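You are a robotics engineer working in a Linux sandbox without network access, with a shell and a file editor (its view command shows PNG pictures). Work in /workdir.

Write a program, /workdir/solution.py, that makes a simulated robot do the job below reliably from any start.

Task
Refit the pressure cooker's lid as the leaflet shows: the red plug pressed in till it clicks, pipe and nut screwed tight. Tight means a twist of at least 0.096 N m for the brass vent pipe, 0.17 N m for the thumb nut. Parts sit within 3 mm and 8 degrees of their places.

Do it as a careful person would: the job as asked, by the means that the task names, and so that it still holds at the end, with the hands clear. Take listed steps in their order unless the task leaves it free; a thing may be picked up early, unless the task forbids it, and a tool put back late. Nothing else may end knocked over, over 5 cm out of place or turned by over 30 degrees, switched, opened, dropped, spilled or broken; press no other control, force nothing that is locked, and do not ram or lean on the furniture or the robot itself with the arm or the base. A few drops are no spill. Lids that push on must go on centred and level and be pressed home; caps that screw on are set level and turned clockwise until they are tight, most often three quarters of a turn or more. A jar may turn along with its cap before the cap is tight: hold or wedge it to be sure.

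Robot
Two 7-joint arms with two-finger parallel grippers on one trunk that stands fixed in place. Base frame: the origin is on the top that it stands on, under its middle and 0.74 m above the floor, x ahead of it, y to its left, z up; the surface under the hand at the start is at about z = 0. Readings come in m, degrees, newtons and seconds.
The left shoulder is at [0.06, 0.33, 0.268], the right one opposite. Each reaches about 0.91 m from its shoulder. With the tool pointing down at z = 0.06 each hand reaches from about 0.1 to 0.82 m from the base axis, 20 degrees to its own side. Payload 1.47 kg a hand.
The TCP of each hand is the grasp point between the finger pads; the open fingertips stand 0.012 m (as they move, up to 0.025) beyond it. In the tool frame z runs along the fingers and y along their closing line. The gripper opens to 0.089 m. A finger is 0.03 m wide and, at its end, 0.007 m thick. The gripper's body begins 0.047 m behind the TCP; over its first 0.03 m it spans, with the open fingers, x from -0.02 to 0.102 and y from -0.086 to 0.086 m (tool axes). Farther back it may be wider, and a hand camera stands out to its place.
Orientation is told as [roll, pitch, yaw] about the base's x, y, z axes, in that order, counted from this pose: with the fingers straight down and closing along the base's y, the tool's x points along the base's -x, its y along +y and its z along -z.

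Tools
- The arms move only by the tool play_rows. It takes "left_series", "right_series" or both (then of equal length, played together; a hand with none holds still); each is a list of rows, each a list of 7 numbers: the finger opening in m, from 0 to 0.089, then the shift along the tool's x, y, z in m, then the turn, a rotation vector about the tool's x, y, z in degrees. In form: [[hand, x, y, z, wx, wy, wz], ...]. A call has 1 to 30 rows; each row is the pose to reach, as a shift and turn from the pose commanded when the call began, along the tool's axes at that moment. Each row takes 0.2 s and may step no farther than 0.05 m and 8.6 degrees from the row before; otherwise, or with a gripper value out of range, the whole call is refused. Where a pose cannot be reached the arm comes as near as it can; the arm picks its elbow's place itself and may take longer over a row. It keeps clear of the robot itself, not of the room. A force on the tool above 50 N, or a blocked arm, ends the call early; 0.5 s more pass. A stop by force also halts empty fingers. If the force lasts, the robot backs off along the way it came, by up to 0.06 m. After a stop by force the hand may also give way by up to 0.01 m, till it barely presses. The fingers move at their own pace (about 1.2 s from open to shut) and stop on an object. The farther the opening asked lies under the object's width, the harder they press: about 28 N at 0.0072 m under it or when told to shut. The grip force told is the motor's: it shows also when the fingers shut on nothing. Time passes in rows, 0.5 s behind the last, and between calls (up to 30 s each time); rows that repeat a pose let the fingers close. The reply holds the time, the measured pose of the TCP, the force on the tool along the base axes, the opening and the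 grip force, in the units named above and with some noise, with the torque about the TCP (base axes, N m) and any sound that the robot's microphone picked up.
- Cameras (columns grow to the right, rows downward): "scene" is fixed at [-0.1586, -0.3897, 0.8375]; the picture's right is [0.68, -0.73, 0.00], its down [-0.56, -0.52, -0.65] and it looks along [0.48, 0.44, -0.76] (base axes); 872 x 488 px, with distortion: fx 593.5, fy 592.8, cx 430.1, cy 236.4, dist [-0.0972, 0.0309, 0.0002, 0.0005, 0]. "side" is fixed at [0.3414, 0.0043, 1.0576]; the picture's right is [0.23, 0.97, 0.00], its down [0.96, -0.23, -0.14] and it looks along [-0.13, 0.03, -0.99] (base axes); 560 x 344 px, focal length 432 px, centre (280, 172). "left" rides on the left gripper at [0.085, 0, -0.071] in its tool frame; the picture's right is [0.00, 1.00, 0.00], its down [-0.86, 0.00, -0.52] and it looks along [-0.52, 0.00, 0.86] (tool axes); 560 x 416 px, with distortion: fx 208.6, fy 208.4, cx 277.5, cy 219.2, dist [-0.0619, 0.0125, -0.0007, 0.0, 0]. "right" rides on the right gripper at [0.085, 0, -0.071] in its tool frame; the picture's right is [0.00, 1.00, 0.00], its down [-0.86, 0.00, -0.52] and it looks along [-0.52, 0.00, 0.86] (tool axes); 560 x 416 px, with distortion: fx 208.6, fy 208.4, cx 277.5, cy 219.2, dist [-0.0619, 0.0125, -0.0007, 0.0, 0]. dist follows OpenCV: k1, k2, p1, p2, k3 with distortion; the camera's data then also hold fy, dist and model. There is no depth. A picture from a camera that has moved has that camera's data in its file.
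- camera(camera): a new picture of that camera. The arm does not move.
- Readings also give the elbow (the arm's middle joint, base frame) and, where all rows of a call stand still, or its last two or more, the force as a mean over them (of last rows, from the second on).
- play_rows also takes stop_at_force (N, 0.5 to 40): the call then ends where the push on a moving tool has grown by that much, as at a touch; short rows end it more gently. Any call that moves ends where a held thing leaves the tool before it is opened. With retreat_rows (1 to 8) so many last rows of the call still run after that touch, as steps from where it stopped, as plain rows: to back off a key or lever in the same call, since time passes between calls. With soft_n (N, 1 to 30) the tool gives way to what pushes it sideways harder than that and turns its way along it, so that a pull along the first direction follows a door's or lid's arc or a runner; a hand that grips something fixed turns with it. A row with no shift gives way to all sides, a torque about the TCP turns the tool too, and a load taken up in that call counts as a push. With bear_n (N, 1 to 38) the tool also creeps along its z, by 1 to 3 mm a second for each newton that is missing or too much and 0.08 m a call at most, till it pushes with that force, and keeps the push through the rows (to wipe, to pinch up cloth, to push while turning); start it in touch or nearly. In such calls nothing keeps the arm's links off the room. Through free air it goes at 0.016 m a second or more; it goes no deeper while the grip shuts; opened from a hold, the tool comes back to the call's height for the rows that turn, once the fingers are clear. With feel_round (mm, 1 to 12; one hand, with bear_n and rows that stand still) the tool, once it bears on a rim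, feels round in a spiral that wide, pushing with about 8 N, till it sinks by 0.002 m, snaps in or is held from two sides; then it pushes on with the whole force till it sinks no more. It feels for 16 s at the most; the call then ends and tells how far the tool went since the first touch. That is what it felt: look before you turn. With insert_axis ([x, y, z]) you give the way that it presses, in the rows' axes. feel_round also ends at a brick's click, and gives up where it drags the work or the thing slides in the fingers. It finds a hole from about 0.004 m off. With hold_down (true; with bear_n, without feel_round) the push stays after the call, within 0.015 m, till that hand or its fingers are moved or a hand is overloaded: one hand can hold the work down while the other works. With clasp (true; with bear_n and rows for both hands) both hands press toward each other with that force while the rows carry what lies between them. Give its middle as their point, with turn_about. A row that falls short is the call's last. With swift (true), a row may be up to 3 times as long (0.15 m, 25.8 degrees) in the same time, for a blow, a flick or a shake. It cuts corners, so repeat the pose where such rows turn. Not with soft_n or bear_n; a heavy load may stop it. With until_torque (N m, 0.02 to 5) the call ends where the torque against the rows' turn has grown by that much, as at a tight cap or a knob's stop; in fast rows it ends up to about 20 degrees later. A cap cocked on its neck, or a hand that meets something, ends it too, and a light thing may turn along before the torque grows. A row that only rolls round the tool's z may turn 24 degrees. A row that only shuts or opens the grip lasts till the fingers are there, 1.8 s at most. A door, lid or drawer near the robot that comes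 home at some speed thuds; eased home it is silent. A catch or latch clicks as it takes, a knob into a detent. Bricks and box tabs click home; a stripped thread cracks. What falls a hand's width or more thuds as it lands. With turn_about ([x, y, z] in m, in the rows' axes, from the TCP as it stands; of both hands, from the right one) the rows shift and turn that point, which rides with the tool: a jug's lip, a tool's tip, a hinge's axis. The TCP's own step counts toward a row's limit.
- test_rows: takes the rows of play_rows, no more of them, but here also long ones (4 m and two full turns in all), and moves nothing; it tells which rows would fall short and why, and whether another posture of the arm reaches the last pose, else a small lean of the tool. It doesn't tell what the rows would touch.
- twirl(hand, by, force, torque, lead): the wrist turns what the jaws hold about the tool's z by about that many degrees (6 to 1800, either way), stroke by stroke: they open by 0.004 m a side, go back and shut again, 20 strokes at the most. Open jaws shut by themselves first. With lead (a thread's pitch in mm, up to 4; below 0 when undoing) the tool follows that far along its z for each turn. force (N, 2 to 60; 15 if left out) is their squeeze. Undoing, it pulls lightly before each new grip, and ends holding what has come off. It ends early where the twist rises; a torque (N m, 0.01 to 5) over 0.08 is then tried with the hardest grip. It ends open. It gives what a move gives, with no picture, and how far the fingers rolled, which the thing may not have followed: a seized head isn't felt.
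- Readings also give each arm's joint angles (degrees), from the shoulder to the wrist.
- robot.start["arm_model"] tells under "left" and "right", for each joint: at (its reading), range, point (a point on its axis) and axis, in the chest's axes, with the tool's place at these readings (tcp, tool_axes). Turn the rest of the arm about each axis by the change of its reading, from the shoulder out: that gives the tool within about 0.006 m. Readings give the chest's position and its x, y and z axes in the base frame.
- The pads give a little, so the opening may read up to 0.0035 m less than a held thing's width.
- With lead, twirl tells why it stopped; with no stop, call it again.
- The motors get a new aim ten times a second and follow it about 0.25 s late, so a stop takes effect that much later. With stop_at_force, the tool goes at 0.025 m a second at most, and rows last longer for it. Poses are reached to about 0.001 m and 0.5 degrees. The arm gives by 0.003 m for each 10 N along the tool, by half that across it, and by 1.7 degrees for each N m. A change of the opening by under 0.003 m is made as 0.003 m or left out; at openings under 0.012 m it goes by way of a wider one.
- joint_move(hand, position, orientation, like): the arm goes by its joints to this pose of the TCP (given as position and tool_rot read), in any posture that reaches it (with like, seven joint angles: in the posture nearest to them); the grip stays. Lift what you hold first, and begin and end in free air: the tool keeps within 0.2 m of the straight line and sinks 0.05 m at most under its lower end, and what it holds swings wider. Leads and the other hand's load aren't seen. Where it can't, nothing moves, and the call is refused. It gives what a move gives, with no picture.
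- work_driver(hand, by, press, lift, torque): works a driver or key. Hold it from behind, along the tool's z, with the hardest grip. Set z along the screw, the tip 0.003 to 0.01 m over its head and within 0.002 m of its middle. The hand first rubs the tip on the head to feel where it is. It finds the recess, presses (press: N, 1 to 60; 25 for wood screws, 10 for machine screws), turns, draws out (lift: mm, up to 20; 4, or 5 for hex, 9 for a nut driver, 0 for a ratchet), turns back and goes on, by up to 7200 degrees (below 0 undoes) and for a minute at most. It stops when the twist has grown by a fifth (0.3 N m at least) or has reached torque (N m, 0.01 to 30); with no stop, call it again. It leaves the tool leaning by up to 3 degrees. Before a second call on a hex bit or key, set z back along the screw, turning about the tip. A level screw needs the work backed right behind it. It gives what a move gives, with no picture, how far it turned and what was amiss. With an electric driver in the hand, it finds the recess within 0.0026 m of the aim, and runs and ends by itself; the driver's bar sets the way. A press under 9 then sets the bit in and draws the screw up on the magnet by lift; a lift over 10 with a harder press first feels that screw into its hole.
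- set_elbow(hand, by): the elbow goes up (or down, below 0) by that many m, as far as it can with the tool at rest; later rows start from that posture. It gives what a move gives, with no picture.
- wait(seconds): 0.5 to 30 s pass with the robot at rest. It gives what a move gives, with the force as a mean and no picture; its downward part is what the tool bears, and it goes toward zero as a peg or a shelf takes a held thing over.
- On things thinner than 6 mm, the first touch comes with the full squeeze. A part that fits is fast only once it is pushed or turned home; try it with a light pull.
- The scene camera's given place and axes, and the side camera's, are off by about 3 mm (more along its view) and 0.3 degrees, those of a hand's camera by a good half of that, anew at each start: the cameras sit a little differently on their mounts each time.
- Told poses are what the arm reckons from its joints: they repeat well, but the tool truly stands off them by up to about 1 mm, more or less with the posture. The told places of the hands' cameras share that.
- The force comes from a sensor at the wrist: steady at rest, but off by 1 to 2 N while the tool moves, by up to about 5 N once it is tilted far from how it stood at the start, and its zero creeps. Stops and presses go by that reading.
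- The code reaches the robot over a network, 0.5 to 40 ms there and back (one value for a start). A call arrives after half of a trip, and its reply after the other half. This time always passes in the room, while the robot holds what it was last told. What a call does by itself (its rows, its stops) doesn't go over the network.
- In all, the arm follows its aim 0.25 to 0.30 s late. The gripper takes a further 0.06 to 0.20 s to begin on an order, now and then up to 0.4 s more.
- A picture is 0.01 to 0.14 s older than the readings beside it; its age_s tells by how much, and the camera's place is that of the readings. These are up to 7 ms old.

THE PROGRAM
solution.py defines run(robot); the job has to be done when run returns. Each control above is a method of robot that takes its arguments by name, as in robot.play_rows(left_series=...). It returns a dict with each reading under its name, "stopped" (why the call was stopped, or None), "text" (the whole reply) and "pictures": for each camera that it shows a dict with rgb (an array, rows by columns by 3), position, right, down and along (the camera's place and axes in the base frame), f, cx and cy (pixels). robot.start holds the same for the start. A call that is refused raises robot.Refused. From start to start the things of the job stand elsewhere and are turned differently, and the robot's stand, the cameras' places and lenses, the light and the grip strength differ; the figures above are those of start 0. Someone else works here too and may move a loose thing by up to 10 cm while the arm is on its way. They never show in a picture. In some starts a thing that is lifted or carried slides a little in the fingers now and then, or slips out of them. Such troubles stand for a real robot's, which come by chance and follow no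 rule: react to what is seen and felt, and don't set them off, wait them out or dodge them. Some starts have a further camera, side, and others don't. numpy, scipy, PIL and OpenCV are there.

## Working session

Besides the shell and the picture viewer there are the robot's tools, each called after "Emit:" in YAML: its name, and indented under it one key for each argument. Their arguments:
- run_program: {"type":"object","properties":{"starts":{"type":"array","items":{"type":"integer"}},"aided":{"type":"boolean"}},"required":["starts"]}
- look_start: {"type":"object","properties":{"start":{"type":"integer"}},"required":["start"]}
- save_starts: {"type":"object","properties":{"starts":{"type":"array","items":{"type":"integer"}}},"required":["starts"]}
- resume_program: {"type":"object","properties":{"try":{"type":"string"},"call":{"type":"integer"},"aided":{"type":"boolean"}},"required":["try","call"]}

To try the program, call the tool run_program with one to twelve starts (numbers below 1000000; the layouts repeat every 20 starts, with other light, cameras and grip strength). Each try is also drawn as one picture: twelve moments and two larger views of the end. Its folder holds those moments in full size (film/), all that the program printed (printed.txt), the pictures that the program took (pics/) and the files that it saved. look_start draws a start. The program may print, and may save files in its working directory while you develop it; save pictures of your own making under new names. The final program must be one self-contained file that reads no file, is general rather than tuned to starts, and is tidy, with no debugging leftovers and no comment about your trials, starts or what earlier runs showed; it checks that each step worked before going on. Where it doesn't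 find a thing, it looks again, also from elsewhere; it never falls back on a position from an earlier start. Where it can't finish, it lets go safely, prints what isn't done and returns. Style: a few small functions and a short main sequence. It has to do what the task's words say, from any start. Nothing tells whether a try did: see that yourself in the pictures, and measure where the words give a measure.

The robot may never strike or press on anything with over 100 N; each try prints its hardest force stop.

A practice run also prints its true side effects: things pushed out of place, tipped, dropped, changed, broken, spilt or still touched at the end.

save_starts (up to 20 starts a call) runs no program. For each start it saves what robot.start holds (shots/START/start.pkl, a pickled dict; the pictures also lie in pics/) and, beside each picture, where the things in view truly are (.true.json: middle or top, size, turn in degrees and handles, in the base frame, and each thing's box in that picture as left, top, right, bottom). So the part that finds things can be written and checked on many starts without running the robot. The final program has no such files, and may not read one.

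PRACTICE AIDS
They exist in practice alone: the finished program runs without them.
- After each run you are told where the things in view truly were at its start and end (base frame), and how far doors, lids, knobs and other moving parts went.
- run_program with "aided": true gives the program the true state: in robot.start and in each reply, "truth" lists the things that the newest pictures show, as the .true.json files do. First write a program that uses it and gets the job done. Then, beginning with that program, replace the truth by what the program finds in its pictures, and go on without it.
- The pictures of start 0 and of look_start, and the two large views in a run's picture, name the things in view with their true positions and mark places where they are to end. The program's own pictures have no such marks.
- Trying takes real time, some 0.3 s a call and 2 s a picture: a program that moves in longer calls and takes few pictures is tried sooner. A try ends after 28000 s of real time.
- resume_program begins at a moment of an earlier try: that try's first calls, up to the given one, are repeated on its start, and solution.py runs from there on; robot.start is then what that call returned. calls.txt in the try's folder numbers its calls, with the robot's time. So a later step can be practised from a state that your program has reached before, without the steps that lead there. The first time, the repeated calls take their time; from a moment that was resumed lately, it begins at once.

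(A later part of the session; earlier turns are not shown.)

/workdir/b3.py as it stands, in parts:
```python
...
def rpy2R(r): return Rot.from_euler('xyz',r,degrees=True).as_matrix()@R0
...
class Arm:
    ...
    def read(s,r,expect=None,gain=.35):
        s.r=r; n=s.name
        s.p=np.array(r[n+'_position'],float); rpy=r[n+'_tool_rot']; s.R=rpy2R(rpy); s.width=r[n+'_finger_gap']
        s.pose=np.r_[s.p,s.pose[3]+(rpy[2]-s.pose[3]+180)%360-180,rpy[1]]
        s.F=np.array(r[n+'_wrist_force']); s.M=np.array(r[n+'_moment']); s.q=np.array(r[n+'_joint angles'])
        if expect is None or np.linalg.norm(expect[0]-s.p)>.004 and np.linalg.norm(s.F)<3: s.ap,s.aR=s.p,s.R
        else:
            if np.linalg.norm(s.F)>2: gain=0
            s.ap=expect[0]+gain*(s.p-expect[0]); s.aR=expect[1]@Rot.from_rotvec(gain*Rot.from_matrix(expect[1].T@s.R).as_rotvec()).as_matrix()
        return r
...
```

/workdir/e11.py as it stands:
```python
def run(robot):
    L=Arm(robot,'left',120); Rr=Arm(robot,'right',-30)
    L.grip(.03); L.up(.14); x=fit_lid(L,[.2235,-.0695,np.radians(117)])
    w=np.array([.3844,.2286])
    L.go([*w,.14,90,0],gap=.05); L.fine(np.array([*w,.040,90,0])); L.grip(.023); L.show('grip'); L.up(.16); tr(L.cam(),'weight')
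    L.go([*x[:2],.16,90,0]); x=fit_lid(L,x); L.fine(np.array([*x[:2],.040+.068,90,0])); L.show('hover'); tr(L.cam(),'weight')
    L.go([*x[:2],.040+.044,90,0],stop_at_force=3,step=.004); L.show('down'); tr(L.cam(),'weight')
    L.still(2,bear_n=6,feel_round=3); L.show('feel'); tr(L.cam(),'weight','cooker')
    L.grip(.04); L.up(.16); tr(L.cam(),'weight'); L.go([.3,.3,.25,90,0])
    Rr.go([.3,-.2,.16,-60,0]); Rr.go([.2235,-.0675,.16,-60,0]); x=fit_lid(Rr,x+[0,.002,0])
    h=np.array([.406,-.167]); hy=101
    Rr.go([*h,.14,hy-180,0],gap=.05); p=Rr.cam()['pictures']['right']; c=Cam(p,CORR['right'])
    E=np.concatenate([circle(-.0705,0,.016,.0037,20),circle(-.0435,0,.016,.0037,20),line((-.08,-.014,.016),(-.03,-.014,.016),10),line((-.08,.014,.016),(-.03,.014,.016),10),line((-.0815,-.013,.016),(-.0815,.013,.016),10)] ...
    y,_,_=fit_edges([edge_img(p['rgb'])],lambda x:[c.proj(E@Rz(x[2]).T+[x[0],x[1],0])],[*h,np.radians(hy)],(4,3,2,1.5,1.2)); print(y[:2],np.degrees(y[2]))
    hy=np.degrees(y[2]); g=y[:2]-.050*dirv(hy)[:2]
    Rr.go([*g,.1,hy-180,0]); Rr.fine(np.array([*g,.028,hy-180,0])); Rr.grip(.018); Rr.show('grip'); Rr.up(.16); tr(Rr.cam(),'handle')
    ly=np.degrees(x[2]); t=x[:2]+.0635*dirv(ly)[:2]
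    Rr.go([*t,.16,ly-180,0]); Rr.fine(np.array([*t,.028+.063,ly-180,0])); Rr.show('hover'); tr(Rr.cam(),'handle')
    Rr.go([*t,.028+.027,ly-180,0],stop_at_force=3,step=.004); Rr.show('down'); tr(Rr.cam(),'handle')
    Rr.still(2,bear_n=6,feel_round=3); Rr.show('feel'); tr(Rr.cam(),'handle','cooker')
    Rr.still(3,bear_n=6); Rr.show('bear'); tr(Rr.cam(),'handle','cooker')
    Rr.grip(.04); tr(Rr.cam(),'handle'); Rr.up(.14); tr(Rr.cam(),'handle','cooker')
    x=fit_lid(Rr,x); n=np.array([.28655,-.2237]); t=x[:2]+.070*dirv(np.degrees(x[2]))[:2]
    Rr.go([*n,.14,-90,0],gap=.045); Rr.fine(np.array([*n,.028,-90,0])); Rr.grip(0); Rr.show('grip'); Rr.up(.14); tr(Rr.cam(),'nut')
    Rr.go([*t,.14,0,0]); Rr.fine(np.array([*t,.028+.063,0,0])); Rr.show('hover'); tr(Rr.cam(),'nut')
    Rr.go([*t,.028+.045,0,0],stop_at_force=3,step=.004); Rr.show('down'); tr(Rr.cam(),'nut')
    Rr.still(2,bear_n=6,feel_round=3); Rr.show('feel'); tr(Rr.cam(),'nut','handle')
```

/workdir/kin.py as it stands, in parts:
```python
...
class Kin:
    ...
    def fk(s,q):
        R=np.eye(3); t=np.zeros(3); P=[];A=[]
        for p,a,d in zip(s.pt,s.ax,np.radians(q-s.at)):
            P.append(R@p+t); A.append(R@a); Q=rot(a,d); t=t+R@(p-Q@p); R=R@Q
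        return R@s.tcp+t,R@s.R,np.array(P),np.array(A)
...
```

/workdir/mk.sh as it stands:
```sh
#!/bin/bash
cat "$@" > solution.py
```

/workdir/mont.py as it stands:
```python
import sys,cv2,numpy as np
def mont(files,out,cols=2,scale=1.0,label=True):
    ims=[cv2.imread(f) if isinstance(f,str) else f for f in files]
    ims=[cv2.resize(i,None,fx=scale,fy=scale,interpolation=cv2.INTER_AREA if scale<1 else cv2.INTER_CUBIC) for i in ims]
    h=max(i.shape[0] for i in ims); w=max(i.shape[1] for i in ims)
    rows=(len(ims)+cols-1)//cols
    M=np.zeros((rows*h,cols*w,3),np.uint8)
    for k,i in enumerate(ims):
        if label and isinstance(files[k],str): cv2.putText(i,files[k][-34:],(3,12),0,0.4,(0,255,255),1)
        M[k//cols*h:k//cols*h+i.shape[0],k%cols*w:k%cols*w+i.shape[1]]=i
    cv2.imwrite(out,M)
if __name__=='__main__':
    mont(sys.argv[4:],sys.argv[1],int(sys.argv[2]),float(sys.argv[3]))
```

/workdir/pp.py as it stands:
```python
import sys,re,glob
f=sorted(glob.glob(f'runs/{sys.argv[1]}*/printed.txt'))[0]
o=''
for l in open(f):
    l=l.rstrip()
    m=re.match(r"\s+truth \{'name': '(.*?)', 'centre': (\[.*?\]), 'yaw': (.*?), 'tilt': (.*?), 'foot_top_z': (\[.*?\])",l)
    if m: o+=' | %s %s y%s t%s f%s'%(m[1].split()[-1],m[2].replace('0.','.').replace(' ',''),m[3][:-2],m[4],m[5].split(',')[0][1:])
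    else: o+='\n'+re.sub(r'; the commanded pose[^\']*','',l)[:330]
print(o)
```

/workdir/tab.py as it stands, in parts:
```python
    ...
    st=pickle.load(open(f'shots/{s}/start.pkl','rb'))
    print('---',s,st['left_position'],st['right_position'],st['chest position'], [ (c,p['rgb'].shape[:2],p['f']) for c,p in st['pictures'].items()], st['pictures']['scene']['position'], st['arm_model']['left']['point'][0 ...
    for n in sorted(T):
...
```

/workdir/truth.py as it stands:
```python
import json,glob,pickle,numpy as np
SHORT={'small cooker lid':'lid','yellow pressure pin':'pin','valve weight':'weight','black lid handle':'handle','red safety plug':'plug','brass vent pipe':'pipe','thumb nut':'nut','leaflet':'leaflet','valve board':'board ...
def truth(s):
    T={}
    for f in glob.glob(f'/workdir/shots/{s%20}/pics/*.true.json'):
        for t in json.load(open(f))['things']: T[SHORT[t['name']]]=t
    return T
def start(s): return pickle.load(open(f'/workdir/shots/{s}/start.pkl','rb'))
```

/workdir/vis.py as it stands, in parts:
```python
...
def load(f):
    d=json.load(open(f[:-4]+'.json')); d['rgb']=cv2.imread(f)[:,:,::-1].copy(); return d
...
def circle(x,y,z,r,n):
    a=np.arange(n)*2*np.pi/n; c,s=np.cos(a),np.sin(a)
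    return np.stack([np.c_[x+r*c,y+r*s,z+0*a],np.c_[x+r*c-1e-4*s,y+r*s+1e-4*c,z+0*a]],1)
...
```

```bash
cd /workdir && python3 pp.py 018
```

```text
bear t 534.8 [189.8   3.7  75.8] [0.0, 0.3, -59.9] F [-1.3 -1.6 14.2] M [-0.13  0.03 -0.01] gap 0.025 27.9
turn 15 0.2 3 t 537.3 [189.5   3.   71.6] [-0.1, 0.3, -79.1] F [-1.2 -1.   0.6] M [-0.2  -0.17 -0.14] gap 0.0246 28.1 {'stopped': 'stopped in row 8 (right hand): the torque grew by the amount asked'} | lid [.214,-.062,.03] y110 t0 f0.0 | nut [.189,.003,.053] y-123 t0 f0.046
bear t 542.1 [190.    4.6  76.6] [0.0, 0.3, -60.1] F [-3.6 -3.5 14.4] M [-0.22  0.04  0.  ] gap 0.025 27.8
turn 15 0.25 3 t 545.0 [189.6   4.8  72.4] [0.0, 0.2, -79.3] F [-1.5 -1.1  0.3] M [-0.07 -0.02 -0.17] gap 0.0246 27.8 {'stopped': 'stopped in row 8 (right hand): the torque grew by the amount asked'} | lid [.214,-.062,.03] y111 t0 f0.0 | nut [.19,.004,.053] y-122 t0 f0.046
bear t 549.9 [190.    6.4  76. ] [0.2, 0.3, -59.8] F [-3.5 -3.6 13.7] M [-0.19  0.03  0.  ] gap 0.025 28.1
turn 15 0.3 3 t 552.5 [190.2   7.2  71.8] [0.3, 0.3, -80.5] F [-1.1 -1.4  0.8] M [-0.11 -0.09 -0.08] gap 0.0246 28.2 {'stopped': 'stopped in row 8 (right hand): the torque grew by the amount asked'} | lid [.215,-.061,.03] y111 t0 f0.0 | nut [.19,.005,.053] y-123 t0 f0.046
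bear t 557.3 [190.5   8.9  76.2] [0.4, -0.2, -59.8] F [-3.4 -3.3 13.6] M [-0.22  0.09 -0.01] gap 0.025 27.7
turn 15 0.35 3 t 560.6 [191.7   9.6  71.4] [0.2, 0.3, -85.4] F [-1.  -0.6  0.5] M [-0.14 -0.07 -0.06] gap 0.0246 27.7 {'stopped': 'stopped in row 10 (right hand): the torque grew by the amount asked'} | lid [.215,-.06,.03] y110 t0 f0.0 | nut [.192,.006,.053] y-125 t0 f0.046
bear t 565.5 [192.6  12.6  74.2] [0.5, 0.1, -59.7] F [-2.4 -3.5 17.6] M [-0.26  0.03  0.06] gap 0.025 27.8
turn 20 0.3 3 t 567.5 [193.2  12.   71.2] [-0.1, 0.1, -75.1] F [-0.7 -1.5  0.9] M [-0.06  0.08 -0.14] gap 0.025 27.8 {'stopped': 'stopped in row 6 (right hand): the torque grew by the amount asked'} | lid [.217,-.058,.03] y109 t0 f0.0 | nut [.194,.009,.053] y-130 t0 f0.046
bear t 572.4 [194.8  15.4  74.9] [0.4, 0.2, -59.8] F [-0.9 -2.4 18. ] M [-0.28  0.03  0.15] gap 0.0246 28.0
turn 20 0.4 6 t 576.1 [197.3  16.9  71.6] [0.0, 0.6, -131.3] F [ 3.4 -0.7 19.2] M [-0.28  0.06  0.32] gap 0.0242 27.3 | lid [.203,-.056,.03] y97 t0 f0.0 | nut [.194,.013,.053] y-147 t0 f0.046
bear t 583.1 [194.4  14.3  71.3] [-0.1, 0.1, -60.4] F [-3.3 -4.5 18.8] M [-0.07 -0.03 -0.04] gap 0.025 27.7
turn 20 0.5 12 t 588.1 [196.4  15.8  71.4] [0.0, -0.1, 156.1] F [ 0.5 -3.1 19.6] M [-0.17 -0.03  0.36] gap 0.0242 27.7 | lid [.137,-.028,.03] y42 t0 f0.0 | nut [.188,.019,.053] y141 t0 f0.046
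bear t 597.1 [193.6  13.4  71.5] [-0.1, -0.1, -60.7] F [-2.2 -4.5 11.5] M [ 0.02 -0.16 -0.05] gap 0.025 27.9
turn 10 0.25 1.5 t 599.5 [193.9  14.9  71.4] [0.0, 0.0, -68.5] F [-0.2  0.   0.9] M [-0.1  -0.07 -0.17] gap 0.0246 27.6 {'stopped': 'stopped in row 7 (right hand): the torque grew by the amount asked'} | lid [.156,-.049,.03] y55 t0 f0.0 | nut [.196,.008,.053] y154 t0 f0.046
bear t 604.0 [194.3  16.3  75.4] [0.1, -0.1, -59.8] F [-3.9 -3.  13.8] M [-0.3   0.01 -0.11] gap 0.025 28.0
turn 15 0.25 1.5 t 607.0 [195.4  17.2  72.6] [0.3, -0.2, -72.6] F [-0.9 -0.5  0.2] M [-0.06 -0.08 -0.13] gap 0.0246 28.0 {'stopped': 'stopped in row 10 (right hand): the torque grew by the amount asked'} | lid [.158,-.048,.03] y56 t0 f0.0 | nut [.198,.01,.053] y155 t0 f0.046
back t 613.7 [195.8  19.   74.4] [0.0, 0.0, -116.1] F [-2.7 -1.8 11.3] M [-0.18  0.09 -0.19] gap 0.025 27.6 | lid [.155,-.046,.03] y58 t0 f0.0 | nut [.193,.013,.053] y157 t0 f0.046
back t 614.7 [195.5  19.4  73.4] [-0.1, 0.0, -111.9] F [-3.  -2.3 13.4] M [-0.21  0.12 -0.13] gap 0.025 27.9 | lid [.155,-.046,.03] y58 t0 f0.0 | nut [.193,.013,.053] y157 t0 f0.046
back t 615.7 [195.1  20.   72.7] [-0.2, 0.2, -107.9] F [-3.3  0.9 11.9] M [-0.14  0.05 -0.11] gap 0.025 28.1 | lid [.155,-.046,.03] y58 t0 f0.0 | nut [.193,.013,.053] y157 t0 f0.046
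back t 616.7 [194.6  20.4  71.5] [0.1, 0.3, -103.7] F [-5.4  0.2 13.2] M [-0.16  0.14 -0.03] gap 0.0246 27.9 | lid [.155,-.046,.03] y58 t0 f0.0 | nut [.193,.013,.053] y157 t0 f0.046
back t 623.0 [197.8  16.8  71.1] [-0.2, 0.1, -117.0] F [-2.5 -0.8 14.6] M [-0.15 -0.04 -0.28] gap 0.025 28.0 | lid [.16,-.047,.03] y59 t0 f0.0 | nut [.196,.013,.053] y159 t0 f0.046
back t 624.0 [198.1  17.1  71.1] [-0.2, 0.1, -113.0] F [-1.8 -0.5 14.2] M [-0.14 -0.02 -0.23] gap 0.025 28.1 | lid [.162,-.048,.03] y61 t0 f0.0 | nut [.196,.013,.053] y163 t0 f0.046
back t 625.0 [198.3  17.7  71.3] [-0.2, 0.2, -108.8] F [-2.3 -1.3 16.6] M [-0.2  -0.06 -0.26] gap 0.025 27.5 | lid [.165,-.049,.03] y63 t0 f0.0 | nut [.197,.013,.053] y167 t0 f0.046
back t 625.9 [198.3  17.8  71.4] [-0.1, 0.1, -105.1] F [-0.7  0.1 15.3] M [-0.09  0.02 -0.4 ] gap 0.025 28.2 | lid [.169,-.051,.03] y66 t0 f0.0 | nut [.197,.013,.053] y170 t0 f0.046
```

```bash
cd /workdir
cat > t8.py <<'EOF'
from truth import *
import cv2
from mont import mont
ims=[]
for s in range(20):
    T=truth(s); st=start(s); im=np.full((330,440,3),255,np.uint8)
    P=lambda x,y:(int(220-y*380),int(290-x*380))
    def rect(c,yaw,a,b,col):
        u=np.array([np.cos(np.radians(yaw)),np.sin(np.radians(yaw))]); v=np.array([-u[1],u[0]])
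        cv2.polylines(im,[np.array([P(*(np.array(c[:2])+i*a*u+j*b*v)) for i,j in((1,1),(1,-1),(-1,-1),(-1,1))])],True,col,1)
    for c,r in(((0,0),.05),((.06,.33),.063),((.06,-.33),.063)): cv2.circle(im,P(*c),int(r*380),(120,120,120),-1)
    l=T['lid']; cv2.circle(im,P(*l['centre'][:2]),int(.09*380),(0,0,0),1); u=np.array([np.cos(np.radians(l['yaw'])),np.sin(np.radians(l['yaw']))])
    rect(np.array(l['centre'][:2])+u*.1135,l['yaw'],.0815,.015,(255,0,255))
    for n,a,b,col in(('leaflet',.21,.096,(0,150,0)),('board',.08,.03,(0,100,200)),('handle',.0815,.015,(0,0,0)),('pipe',.018,.008,(0,140,190))):
        if n in T: rect(T[n]['centre'],T[n]['yaw'],a,b,col)
    for n,r,col in(('plug',.009,(0,0,255)),('pin',.007,(0,220,220)),('weight',.015,(0,0,0)),('nut',.0125,(150,150,150))):
        if n in T: cv2.circle(im,P(*T[n]['centre'][:2]),int(r*380+1),col,-1)
    for h in('left','right'): cv2.drawMarker(im,P(*st[h+'_position'][:2]),(255,0,0),0,8)
    cv2.putText(im,str(s),(5,20),0,.7,(0,0,0),2); cv2.rectangle(im,(0,0),(439,329),(0,0,0),1); ims.append(im)
    print(s,st['left_position'],st['left_joint angles'][6],st['right_position'],st['right_joint angles'][6],list(st['pictures']))
mont(ims,'v/a.png',4)
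EOF
python3 t8.py
```

```text
0 [0.415, 0.2052, 0.3117] -144.6 [0.4027, -0.2284, 0.2705] -137.9 ['scene', 'right', 'left', 'side']
1 [0.3224, 0.2221, 0.3608] -135.8 [0.4542, -0.0912, 0.2584] -149.0 ['scene', 'right', 'left', 'side']
2 [0.3659, 0.1397, 0.318] -138.3 [0.3566, -0.1616, 0.3519] -137.6 ['scene', 'right', 'left', 'side']
3 [0.3777, 0.1021, 0.3333] -142.5 [0.4147, -0.2826, 0.2604] -146.2 ['scene', 'right', 'left', 'side']
4 [0.3735, 0.1176, 0.3597] -138.8 [0.4165, -0.2759, 0.2637] -134.4 ['scene', 'right', 'left', 'side']
5 [0.3583, 0.2929, 0.361] -139.3 [0.462, -0.0301, 0.333] -142.5 ['scene', 'right', 'left', 'side']
6 [0.3822, 0.0849, 0.3225] -140.6 [0.2746, -0.6682, 0.2858] 110.9 ['scene', 'right', 'left', 'side']
7 [0.3763, 0.1087, 0.304] -138.5 [0.4141, -0.2065, 0.2788] -138.4 ['scene', 'right', 'left', 'side']
8 [0.3688, 0.1316, 0.3428] -138.5 [0.3548, -0.1656, 0.3591] -137.7 ['scene', 'right', 'left', 'side']
9 [0.357, 0.1609, 0.3341] -138.3 [0.371, -0.1264, 0.3328] -138.1 ['scene', 'right', 'left', 'side']
10 [0.4514, 0.3553, 0.2928] -160.8 [0.3882, -0.051, 0.3103] -140.1 ['scene', 'right', 'left', 'side']
11 [0.397, 0.2379, 0.273] -134.7 [0.3882, -0.0475, 0.2849] -139.9 ['scene', 'right', 'left', 'side']
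12 [0.3509, 0.3949, 0.3368] 150.8 [0.4622, -0.019, 0.2885] -141.6 ['scene', 'right', 'left', 'side']
13 [0.4318, 0.1656, 0.2659] -153.2 [0.4251, -0.1831, 0.3127] -138.8 ['scene', 'right', 'left', 'side']
14 [0.4374, 0.1503, 0.2527] -152.3 [0.4208, -0.1928, 0.2836] -138.8 ['scene', 'right', 'left', 'side']
15 [0.462, 0.0287, 0.3471] -142.5 [0.3436, -0.3092, 0.3356] -137.5 ['scene', 'right', 'left', 'side']
16 [0.3681, 0.1343, 0.3381] -138.5 [0.3693, -0.1299, 0.3095] -141.4 ['scene', 'right', 'left', 'side']
17 [0.4385, 0.3714, 0.2658] 162.0 [0.3835, -0.079, 0.3077] -141.3 ['scene', 'right', 'left', 'side']
18 [0.3307, 0.3653, 0.3615] 149.0 [0.4627, 0.0079, 0.3262] -138.7 ['scene', 'right', 'left', 'side']
19 [0.4016, 0.2302, 0.3194] -135.1 [0.3865, -0.0656, 0.2843] -141.1 ['scene', 'right', 'left', 'side']
```

View /workdir/v/a.png

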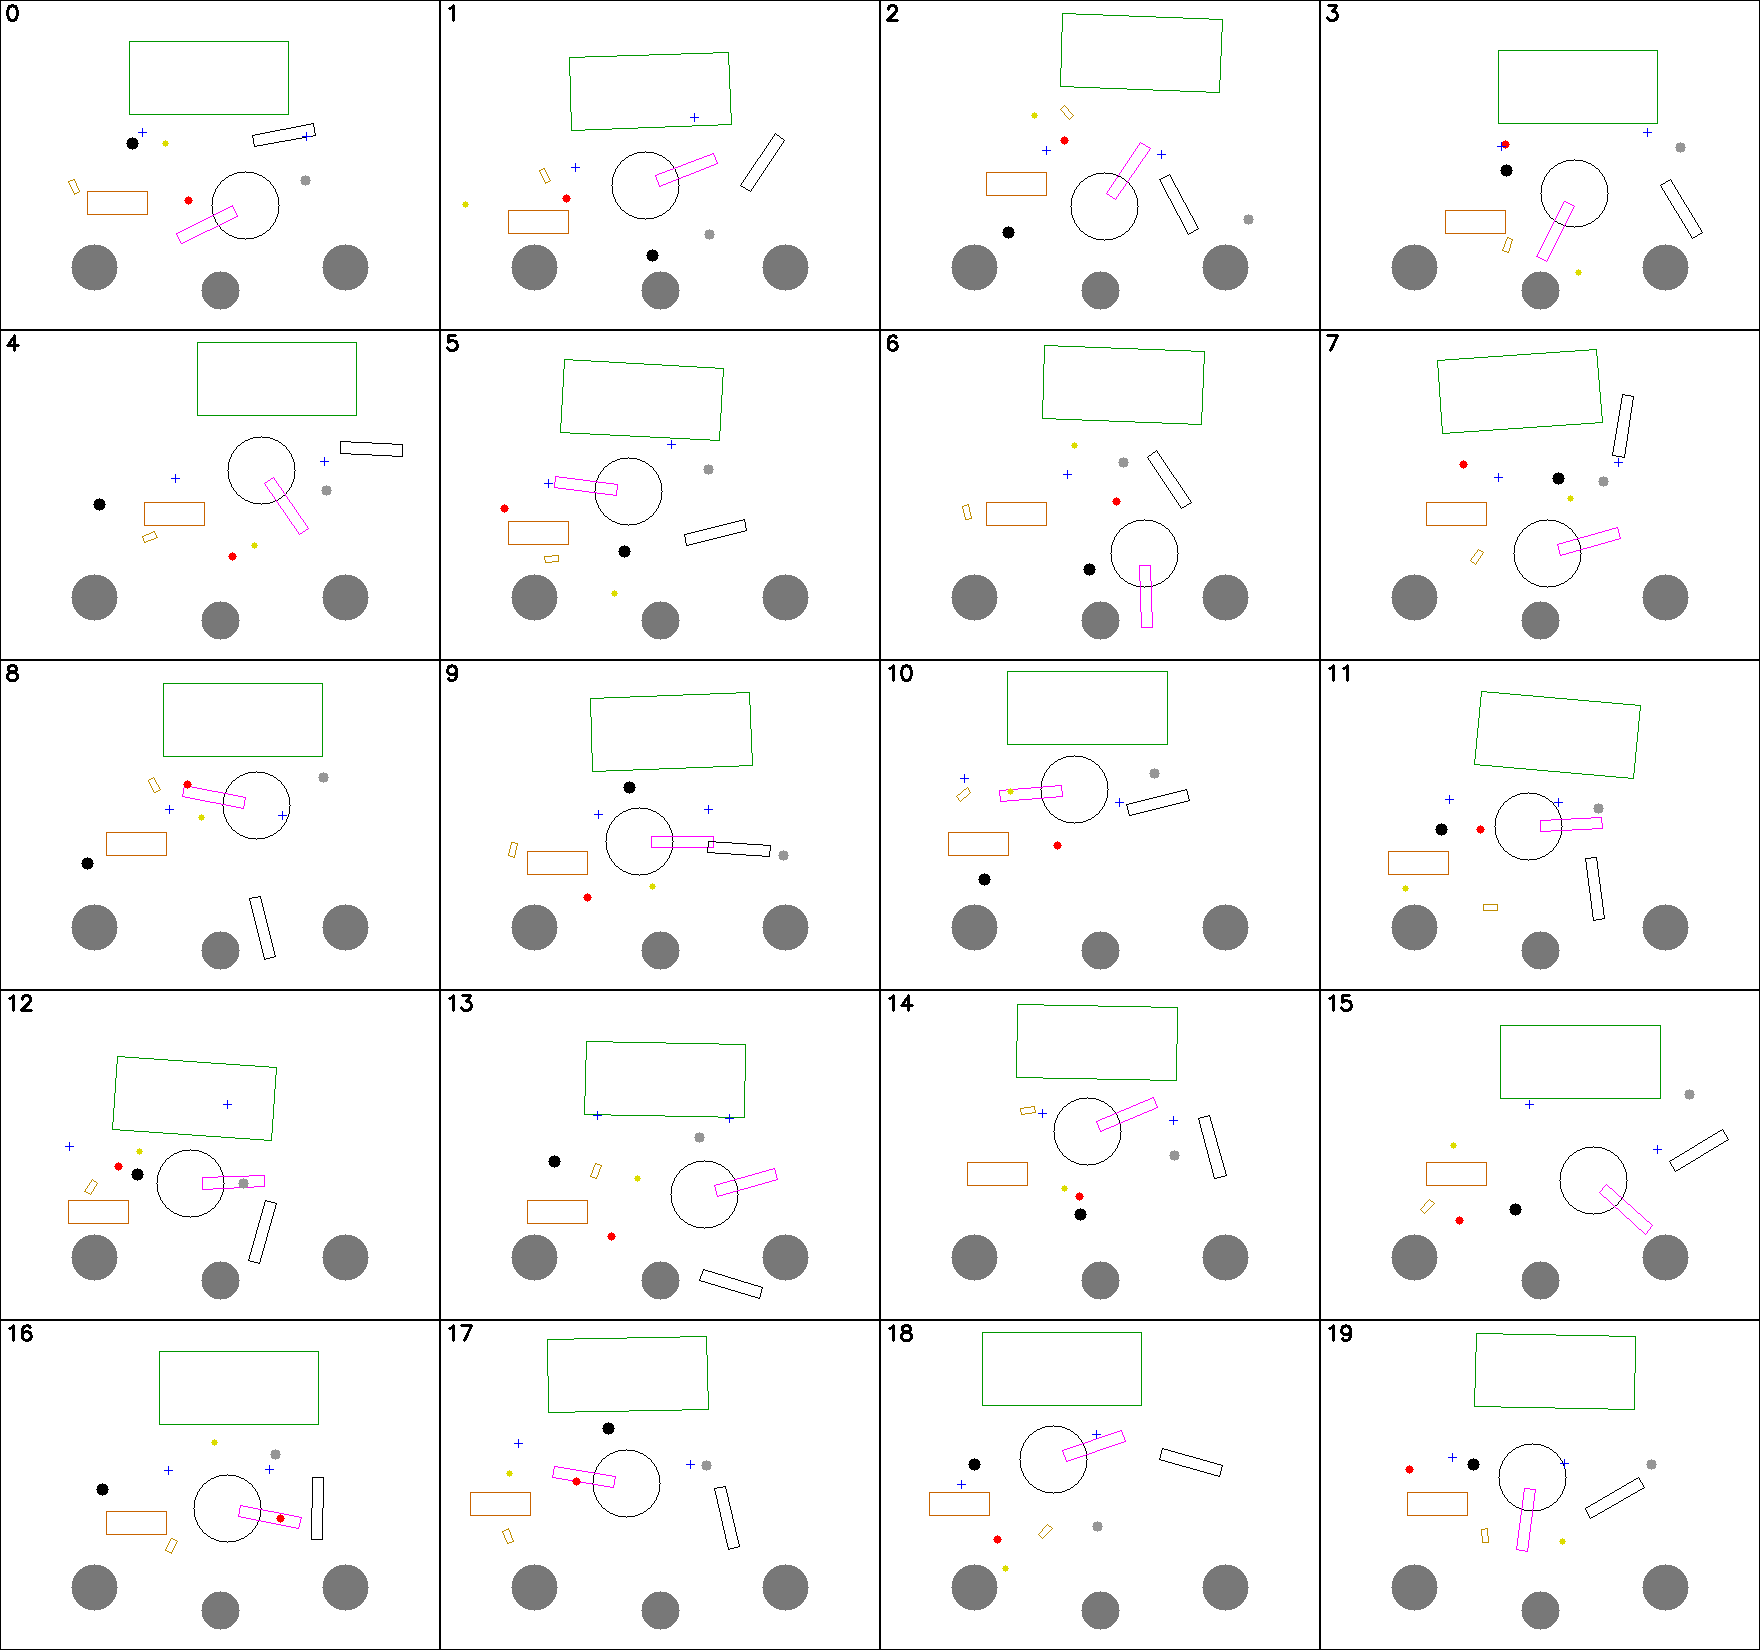

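```bash
cd /workdir && python3 mont.py v/a.png 4 0.5 $(for s in 1 2 3 4 5 6 8 10 11 12 13 15 17 18 19 7; do ls shots/$s/pics/*scene.png; done) && python3 - <<'EOF'
import sys; sys.path.insert(0,'/workdir')
from kin import *
from truth import *
from scipy.optimize import least_squares
np.set_printoptions(precision=1,suppress=True)
for n,sg in(('left',1),('right',-1)):
    K=Kin(start(0),n); print(K.rng.tolist())
    for p,yaw in(((.27,.22,.26),152),((.3,.62,.35),230)):
        P=np.array(p)*[1,sg,1]; R=rpy2R([0,0,yaw*sg])
        def f(q):
            a,b,_,_=K.fk(q); return np.r_[(a-P)*100,Rot.from_matrix(b@R.T).as_rotvec()*100,q[2]*.1]
        q=least_squares(f,[0,-20,0,140,0,60,0]).x; print(n,p,q,K.fk(q)[2][[1,3,5]].round(2).tolist())
EOF
```

```text
[[-175.0, 175.0], [-116.0, 118.0], [-175.0, 175.0], [-3.0, 181.0], [-175.0, 175.0], [-95.0, 178.0], [-175.0, 175.0]]
left (0.27, 0.22, 0.26) [ 27.6 -49.8   0.  151.   -0.   78.8  -0.4] [[0.06, 0.33, 0.27], [-0.11, 0.42, 0.5], [0.2, 0.26, 0.51]]
left (0.3, 0.62, 0.35) [-50.4 -19.6  -0.  116.6  -0.   83.   -0.4] [[0.06, 0.33, 0.27], [0.03, 0.29, 0.56], [0.25, 0.56, 0.6]]
[[-175.0, 175.0], [-116.0, 118.0], [-175.0, 175.0], [-3.0, 181.0], [-175.0, 175.0], [-95.0, 178.0], [-175.0, 175.0]]
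right (0.27, 0.22, 0.26) [ 27.7 -49.8   0.  151.   -0.   78.8  -0.3] [[0.06, -0.33, 0.27], [-0.11, -0.42, 0.5], [0.2, -0.26, 0.51]]
right (0.3, 0.62, 0.35) [-50.3 -19.6   0.  116.6  -0.   83.   -0.4] [[0.06, -0.33, 0.27], [0.03, -0.29, 0.56], [0.25, -0.56, 0.6]]
```

View /workdir/v/a.png

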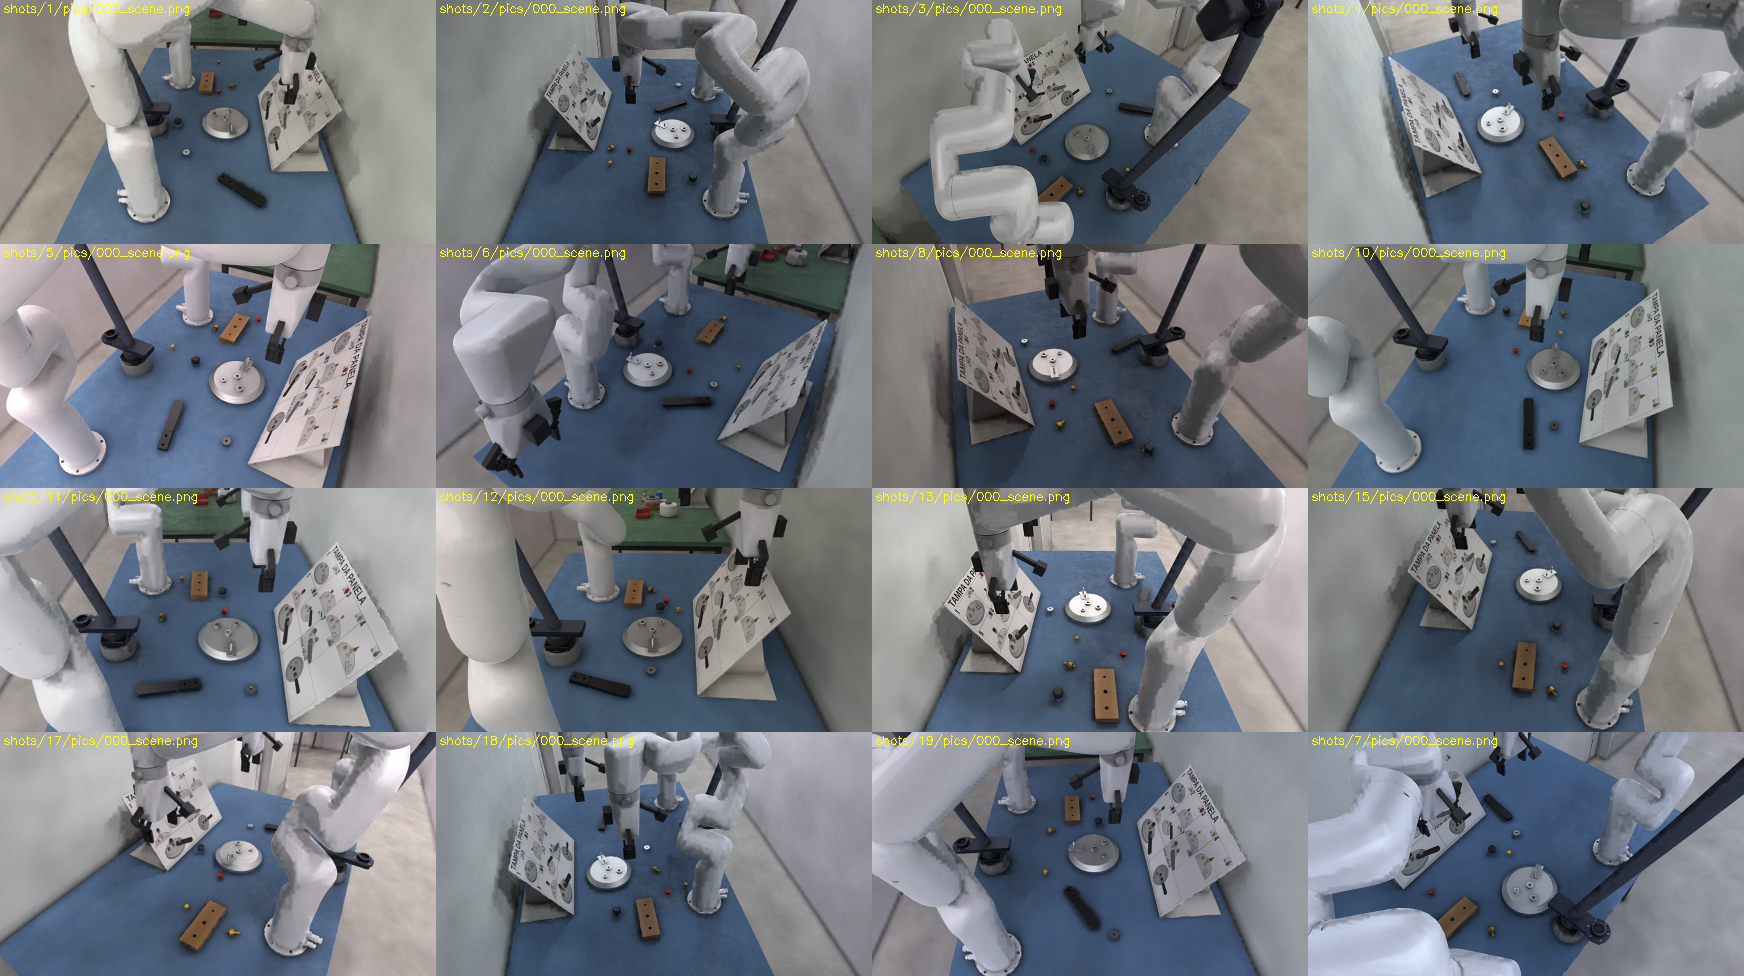

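```bash
cd /workdir
cat > p1.py <<'EOF'
"""Refit the pressure cooker's lid: plug, pin, vent pipe, weight, handle and thumb nut.

Lengths are in metres and angles in degrees. A pose, of a hand or of a thing,
is [x, y, z, yaw, pitch] in the base frame.
"""
from collections import namedtuple
from itertools import islice, product

import cv2
import numpy as np
from scipy import ndimage, optimize
from scipy.spatial.transform import Rotation


class Setback(Exception):
    """A step did not work out; it may be tried again after a new look."""


# ---------------------------------------------------------------- geometry

def axes(pose):
    return Rotation.from_euler('yz', [pose[4], pose[3]], degrees=True).as_matrix()


def placed(points, pose):
    """Points given in a pose's own frame, in the base frame."""
    return np.asarray(points) @ axes(pose).T + pose[:3]


def shifted(pose, offset):
    """The pose moved along its own axes."""
    return np.r_[placed(offset, pose), pose[3:]]


def raised(pose, by):
    return pose + np.array([0, 0, by, 0, 0])


def wrap(angle):
    return (angle + 180) % 360 - 180


def steps(start, end, reach=0.04, turn=7.5):
    """Poses on the straight way from start to end, a row apart."""
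    way = end - start
    count = int(max(np.linalg.norm(way[:3]) / reach, np.hypot(*way[3:]) / turn)) + 1
    return list(np.linspace(start, end, count + 1)[1:])


# -------------------------------------------------------------------- hands

TOOL = np.array([-1, 1, -1])    # the tool's axes in those of a hand's pose
TIP = 0.025                     # fingertips beyond the TCP
PARK = (0.3, 0.62, 0.35)
PARK_JOINTS = [-50, -20, 0, 117, 0, 83, 0]


class Hand:
    def __init__(self, robot, name):
        self.robot, self.name = robot, name
        self.side = 1 if name == 'left' else -1
        start = robot.start
        self.base = np.add(start['arm_model'][name]['point'][0], start['chest position'])[:2]
        self.mount = None       # correction of the camera's place, once measured
        self.load = None        # points of the held part in the hand's frame
        self.sounds = ''
        self.read(start)
        self.gap = min(self.width, 0.089)

    def bearing(self, point):
        return np.degrees(np.arctan2(point[1] - self.base[1], point[0] - self.base[0]))

    def wound(self, pose, near=0):
        """The pose with the yaw that the wrist reaches nearest to this much off its middle."""
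        middle = self.bearing(pose) + 180 + near
        return np.r_[pose[:3], middle + wrap(pose[3] - middle), pose[4]]

    def twist(self, pose):
        return pose[3] - self.bearing(pose) - 180

    def read(self, reply, expected=None):
        """Take in a reply. The commanded pose is tracked, as single readings scatter about it."""
        value = lambda key: np.array(reply[f'{self.name}_{key}'], float)
        position, angles = value('position'), value('tool_rot')
        turn = Rotation.from_euler('xyz', angles, degrees=True)
        self.pose = self.wound(np.r_[position, angles[2], angles[1]],
                               self.side * value('joint angles')[6])
        self.width, self.force, self.moment = value('finger_gap'), value('wrist_force'), value('moment')
        self.sounds += str(reply.get('heard') or '')
        self.aim = position, turn
        if expected is not None and np.linalg.norm(position - expected[:3]) < 0.004:
            meant = Rotation.from_matrix(axes(expected))
            self.aim = (expected[:3] + 0.35 * (position - expected[:3]),
                        meant * Rotation.from_rotvec(0.35 * (meant.inv() * turn).as_rotvec()))
        return reply['stopped'] if 'stopped' in reply else None

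    def series(self, poses):
        position, back = self.aim[0], self.aim[1].inv()
        rows = [[self.gap, *TOOL * back.apply(pose[:3] - position),
                 *TOOL * (back * Rotation.from_matrix(axes(pose))).as_rotvec(degrees=True)]
                for pose in poses]
        return {f'{self.name}_series': np.array(rows).tolist()}

    def can_follow(self, poses):
        """Whether the arm reaches all along the way, clear of the robot itself."""
        sparse = poses[::-len(poses) // 30][::-1]
        try:
            return 'every row is in reach' in self.robot.test_rows(**self.series(sparse))['text']
        except self.robot.Refused:
            return False

    def follow(self, poses, **options):
        """Play the poses; returns why the arm stopped early, if it did."""
        for first in range(0, len(poses), 20):
            chunk = poses[first:first + 20]
            reply = self.robot.play_rows(**self.series(chunk), **options)
            stop = self.read(reply, None if reply['stopped'] else chunk[-1])
            if stop:
                return stop

    def move(self, *legs):
        """Go through free air, leg by leg."""
        for leg in legs:
            stop = self.follow(leg)
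            if stop or np.linalg.norm(self.pose[:3] - leg[-1][:3]) > 0.01:
                raise Setback(f'the {self.name} hand did not get through: {stop}')

    def go(self, pose):
        self.move(steps(self.pose, pose))

    def settle(self, pose):
        """Go to a pose and correct what the joints leave over."""
        for _ in range(3):
            self.move(steps(self.pose, pose) + [pose])
            if np.linalg.norm(self.pose[:2] - pose[:2]) < 0.0004:
                break

    def feel(self, pose, force=3):
        """Go slowly toward a pose; true if something was touched on the way."""
        return bool(self.follow(steps(self.pose, pose, 0.004), stop_at_force=force))

    def roll(self, turns, **options):
        """Rows on the spot, turned clockwise by these angles."""
        rows = [[self.gap, 0, 0, 0, 0, 0, float(turn)] for turn in turns]
        return self.read(self.robot.play_rows(**{f'{self.name}_series': rows}, **options))

    def grip(self, gap):
        self.gap = float(gap)
        self.roll([0])

    def swing(self, start, end):
        """Poses from start to end on an arc about the arm's own base."""
        polar = lambda p: np.r_[np.linalg.norm(p[:2] - self.base), np.radians(self.bearing(p)), p[2:]]
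        count = len(steps(start, end, 0.028))
        return [np.r_[self.base + p[0] * np.array([np.cos(p[1]), np.sin(p[1])]), p[2:]]
                for p in np.linspace(polar(start), polar(end), count + 1)[1:]]

    def parking(self):
        place = np.multiply(PARK, [1, self.side, 1])
        return np.r_[place, self.bearing(place) + 180, 0]

    def straighten(self):
        """Give the parked arm its plain posture again."""
        place = self.parking()
        try:
            self.read(self.robot.joint_move(hand=self.name, position=place[:3].tolist(), like=PARK_JOINTS,
                                            orientation=[0, 0, float(wrap(place[3]))]))
        except self.robot.Refused:
            pass

    def picture(self):
        self.read(self.robot.wait(seconds=0.5), np.r_[self.aim[0], self.pose[3:]])
        return self.robot.camera(camera=self.name)['pictures'][self.name]
EOF
cat > e14.py <<'EOF'
import pickle,time
def run(robot):
    hands=[Hand(robot,n) for n in('left','right')]
    for h in hands:
        print(h.name,h.base,h.pose,h.twist(h.pose))
        h.move(h.swing(h.pose,np.r_[.27,.22*h.side,.3,h.pose[3:]]))
    out=[]
    for h in hands:
        hub=np.array([.27,.22*h.side,.26]); t0=np.sign(h.twist(h.pose))
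        for t in (135,45,-45,-135):
            h.go(np.r_[hub,h.bearing(hub)+180+t*t0,0]); out.append((h.name,h.picture(),h.pose,h.width))
        t=time.time(); path=h.swing(h.pose,h.parking()); print(h.can_follow(path),time.time()-t)
        path=h.swing(h.pose,np.r_[hub,h.bearing(hub)+180+135*t0,0]); print(h.can_follow(path),time.time()-t)
        path=h.swing(h.pose,np.r_[hub,h.bearing(hub)+180+220*t0,0]); print(h.can_follow(path),time.time()-t)
        h.move(h.swing(h.pose,h.parking())); print(h.robot.wait(seconds=.5)[h.name+'_joint angles']); h.straighten(); print(h.robot.wait(seconds=.5)[h.name+'_joint angles'],h.pose)
    hands[0].grip(0); r=robot.wait(seconds=.5); hands[1].grip(0); r=robot.wait(seconds=.5); print('grip',r['left_gripper_force'],r['right_gripper_force'])
    pickle.dump(out,open('survey.pkl','wb'))
EOF
./mk.sh p1.py e14.py
```

```text
(no output)
```

Emit:
run_program:
  starts: [1,6]
  aided: true

```text
start 1: the program ran to its end; ended at 52 s after 44 calls; force stops 0; side effects: none; picture: runs/019_start1/film.png
truly, at the start (base frame, m): small cooker lid middle [0.276, 0.037, 0.03], turned -69.0 degrees; yellow pressure pin middle [0.226, 0.513, 0.011], turned 132.0 degrees; valve weight middle [0.092, 0.019, 0.016], turned -94.0 degrees; black lid handle middle [0.335, -0.27, 0.008], turned -34.0 degrees; red safety plug middle [0.24, 0.245, 0.01], turned 42.0 degrees; brass vent pipe middle [0.301, 0.303, 0.01], turned 26.0 degrees; thumb nut middle [0.146, -0.131, 0.007], turned -70.0 degrees; leaflet middle [0.523, 0.026, 0.133], turned -88.0 degrees; valve board middle [0.18, 0.32, 0.009], turned -90.0 degrees
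truly, at the end (base frame, m): small cooker lid middle [0.276, 0.037, 0.03], turned -69.0 degrees; yellow pressure pin middle [0.226, 0.513, 0.011], turned 132.0 degrees; valve weight middle [0.092, 0.019, 0.016], turned -94.0 degrees; black lid handle middle [0.335, -0.27, 0.008], turned -34.0 degrees; red safety plug middle [0.24, 0.245, 0.01], turned 42.0 degrees; brass vent pipe middle [0.301, 0.303, 0.01], turned 26.0 degrees; thumb nut middle [0.146, -0.131, 0.007], turned -70.0 degrees
left [0.06 0.33] [0.3224 0.2221 0.3608 0.     0.    ] -157.64732597022456
right [ 0.06 -0.33] [ 4.542e-01 -9.120e-02  2.584e-01  3.600e+02 -1.000e-01] 148.79319518013534
True 0.22731447219848633
False 1.0878570079803467
False 2.015831470489502
[-32.3, -20.0, -14.7, 116.4, -4.8, 83.1, 4.7]
[-49.1, -19.5, -1.1, 116.5, -0.2, 83.1, 0.0] [ 3.003e-01  6.203e-01  3.499e-01  2.302e+02 -1.000e-01]
True 0.10700798034667969
False 0.8883671760559082
False 1.730130910873413
[-67.8, -20.5, 14.1, 116.5, 4.9, 83.4, -4.5]
[-49.4, -19.7, -0.8, 116.7, -0.3, 83.0, 0.5] [  0.2997  -0.6201   0.3503 129.3      0.    ]
grip 20.3 23.4

start 6: the program ran to its end; ended at 59 s after 45 calls; force stops 0; side effects: none; picture: runs/019_start6/film.png
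truly, at the start (base frame, m): small cooker lid middle [0.175, -0.117, 0.03], turned -178.0 degrees; yellow pressure pin middle [0.458, 0.066, 0.011], turned 92.0 degrees; valve weight middle [0.134, 0.027, 0.016], turned -178.0 degrees; black lid handle middle [0.369, -0.182, 0.008], turned -146.0 degrees; red safety plug middle [0.311, -0.044, 0.01], turned 12.0 degrees; brass vent pipe middle [0.284, 0.351, 0.01], turned -168.0 degrees; thumb nut middle [0.415, -0.062, 0.007], turned 9.0 degrees; valve board middle [0.28, 0.22, 0.009], turned -90.0 degrees; leaflet middle [0.618, -0.061, 0.133], turned -92.0 degrees
truly, at the end (base frame, m): small cooker lid middle [0.175, -0.117, 0.03], turned -178.0 degrees; yellow pressure pin middle [0.458, 0.066, 0.011], turned 92.0 degrees; valve weight middle [0.134, 0.027, 0.016], turned -178.0 degrees; black lid handle middle [0.369, -0.182, 0.008], turned -146.0 degrees; red safety plug middle [0.311, -0.044, 0.01], turned 12.0 degrees; brass vent pipe middle [0.284, 0.351, 0.01], turned -168.0 degrees; thumb nut middle [0.415, -0.062, 0.007], turned 9.0 degrees
left [0.06   0.3301] [0.3822 0.0849 0.3225 0.1    0.    ] -142.62821205290277
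right [ 0.06   -0.3299] [ 0.2746 -0.6682  0.2858  0.      0.    ] -122.388925984531
True 0.08820295333862305
False 0.9513187408447266
False 1.8315014839172363
[-58.0, -19.6, 6.3, 116.5, 2.0, 83.1, -1.8]
[-49.7, -19.6, -0.5, 116.5, -0.3, 83.1, 0.3] [ 3.000e-01  6.199e-01  3.501e-01  2.304e+02 -1.000e-01]
False 0.9726769924163818
False 1.9393119812011719
False 2.96409273147583
[-19.2, -22.2, -25.1, 116.3, -9.0, 84.0, 8.7]
[-49.4, -19.6, -0.8, 116.6, -0.5, 83.0, 0.4] [  0.3     -0.6204   0.3498 129.6      0.    ]
grip 21.5 21.8
```

```bash
cd /workdir && ls runs/019_start1 && python3 - <<'EOF'
import pickle
from mont import mont
S=pickle.load(open('runs/019_start1/survey.pkl','rb')) if __import__('os').path.exists('runs/019_start1/survey.pkl') else None
print({k:v for k,v in S[0][1].items() if k!='rgb'})
mont([s[1]['rgb'][:,:,::-1].copy() for s in S],'v/a.png',4,0.8)
EOF
```

```text
calls.txt
film
film.png
pics
printed.txt
solution.py
survey.pkl
{'position': array([0.1888, 0.1934, 0.3304]), 'right': array([-0.2975,  0.9547,  0.0032]), 'down': array([0.8198, 0.2537, 0.5135]), 'along': array([ 0.4894,  0.1554, -0.8581]), 'f': 208.6, 'cx': 277.5, 'cy': 219.2, 'fy': 208.4, 'dist': array([-0.0619,  0.0125, -0.0007,  0.    ,  0.    ]), 'model': 'radial', 'age_s': 0.025}
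```

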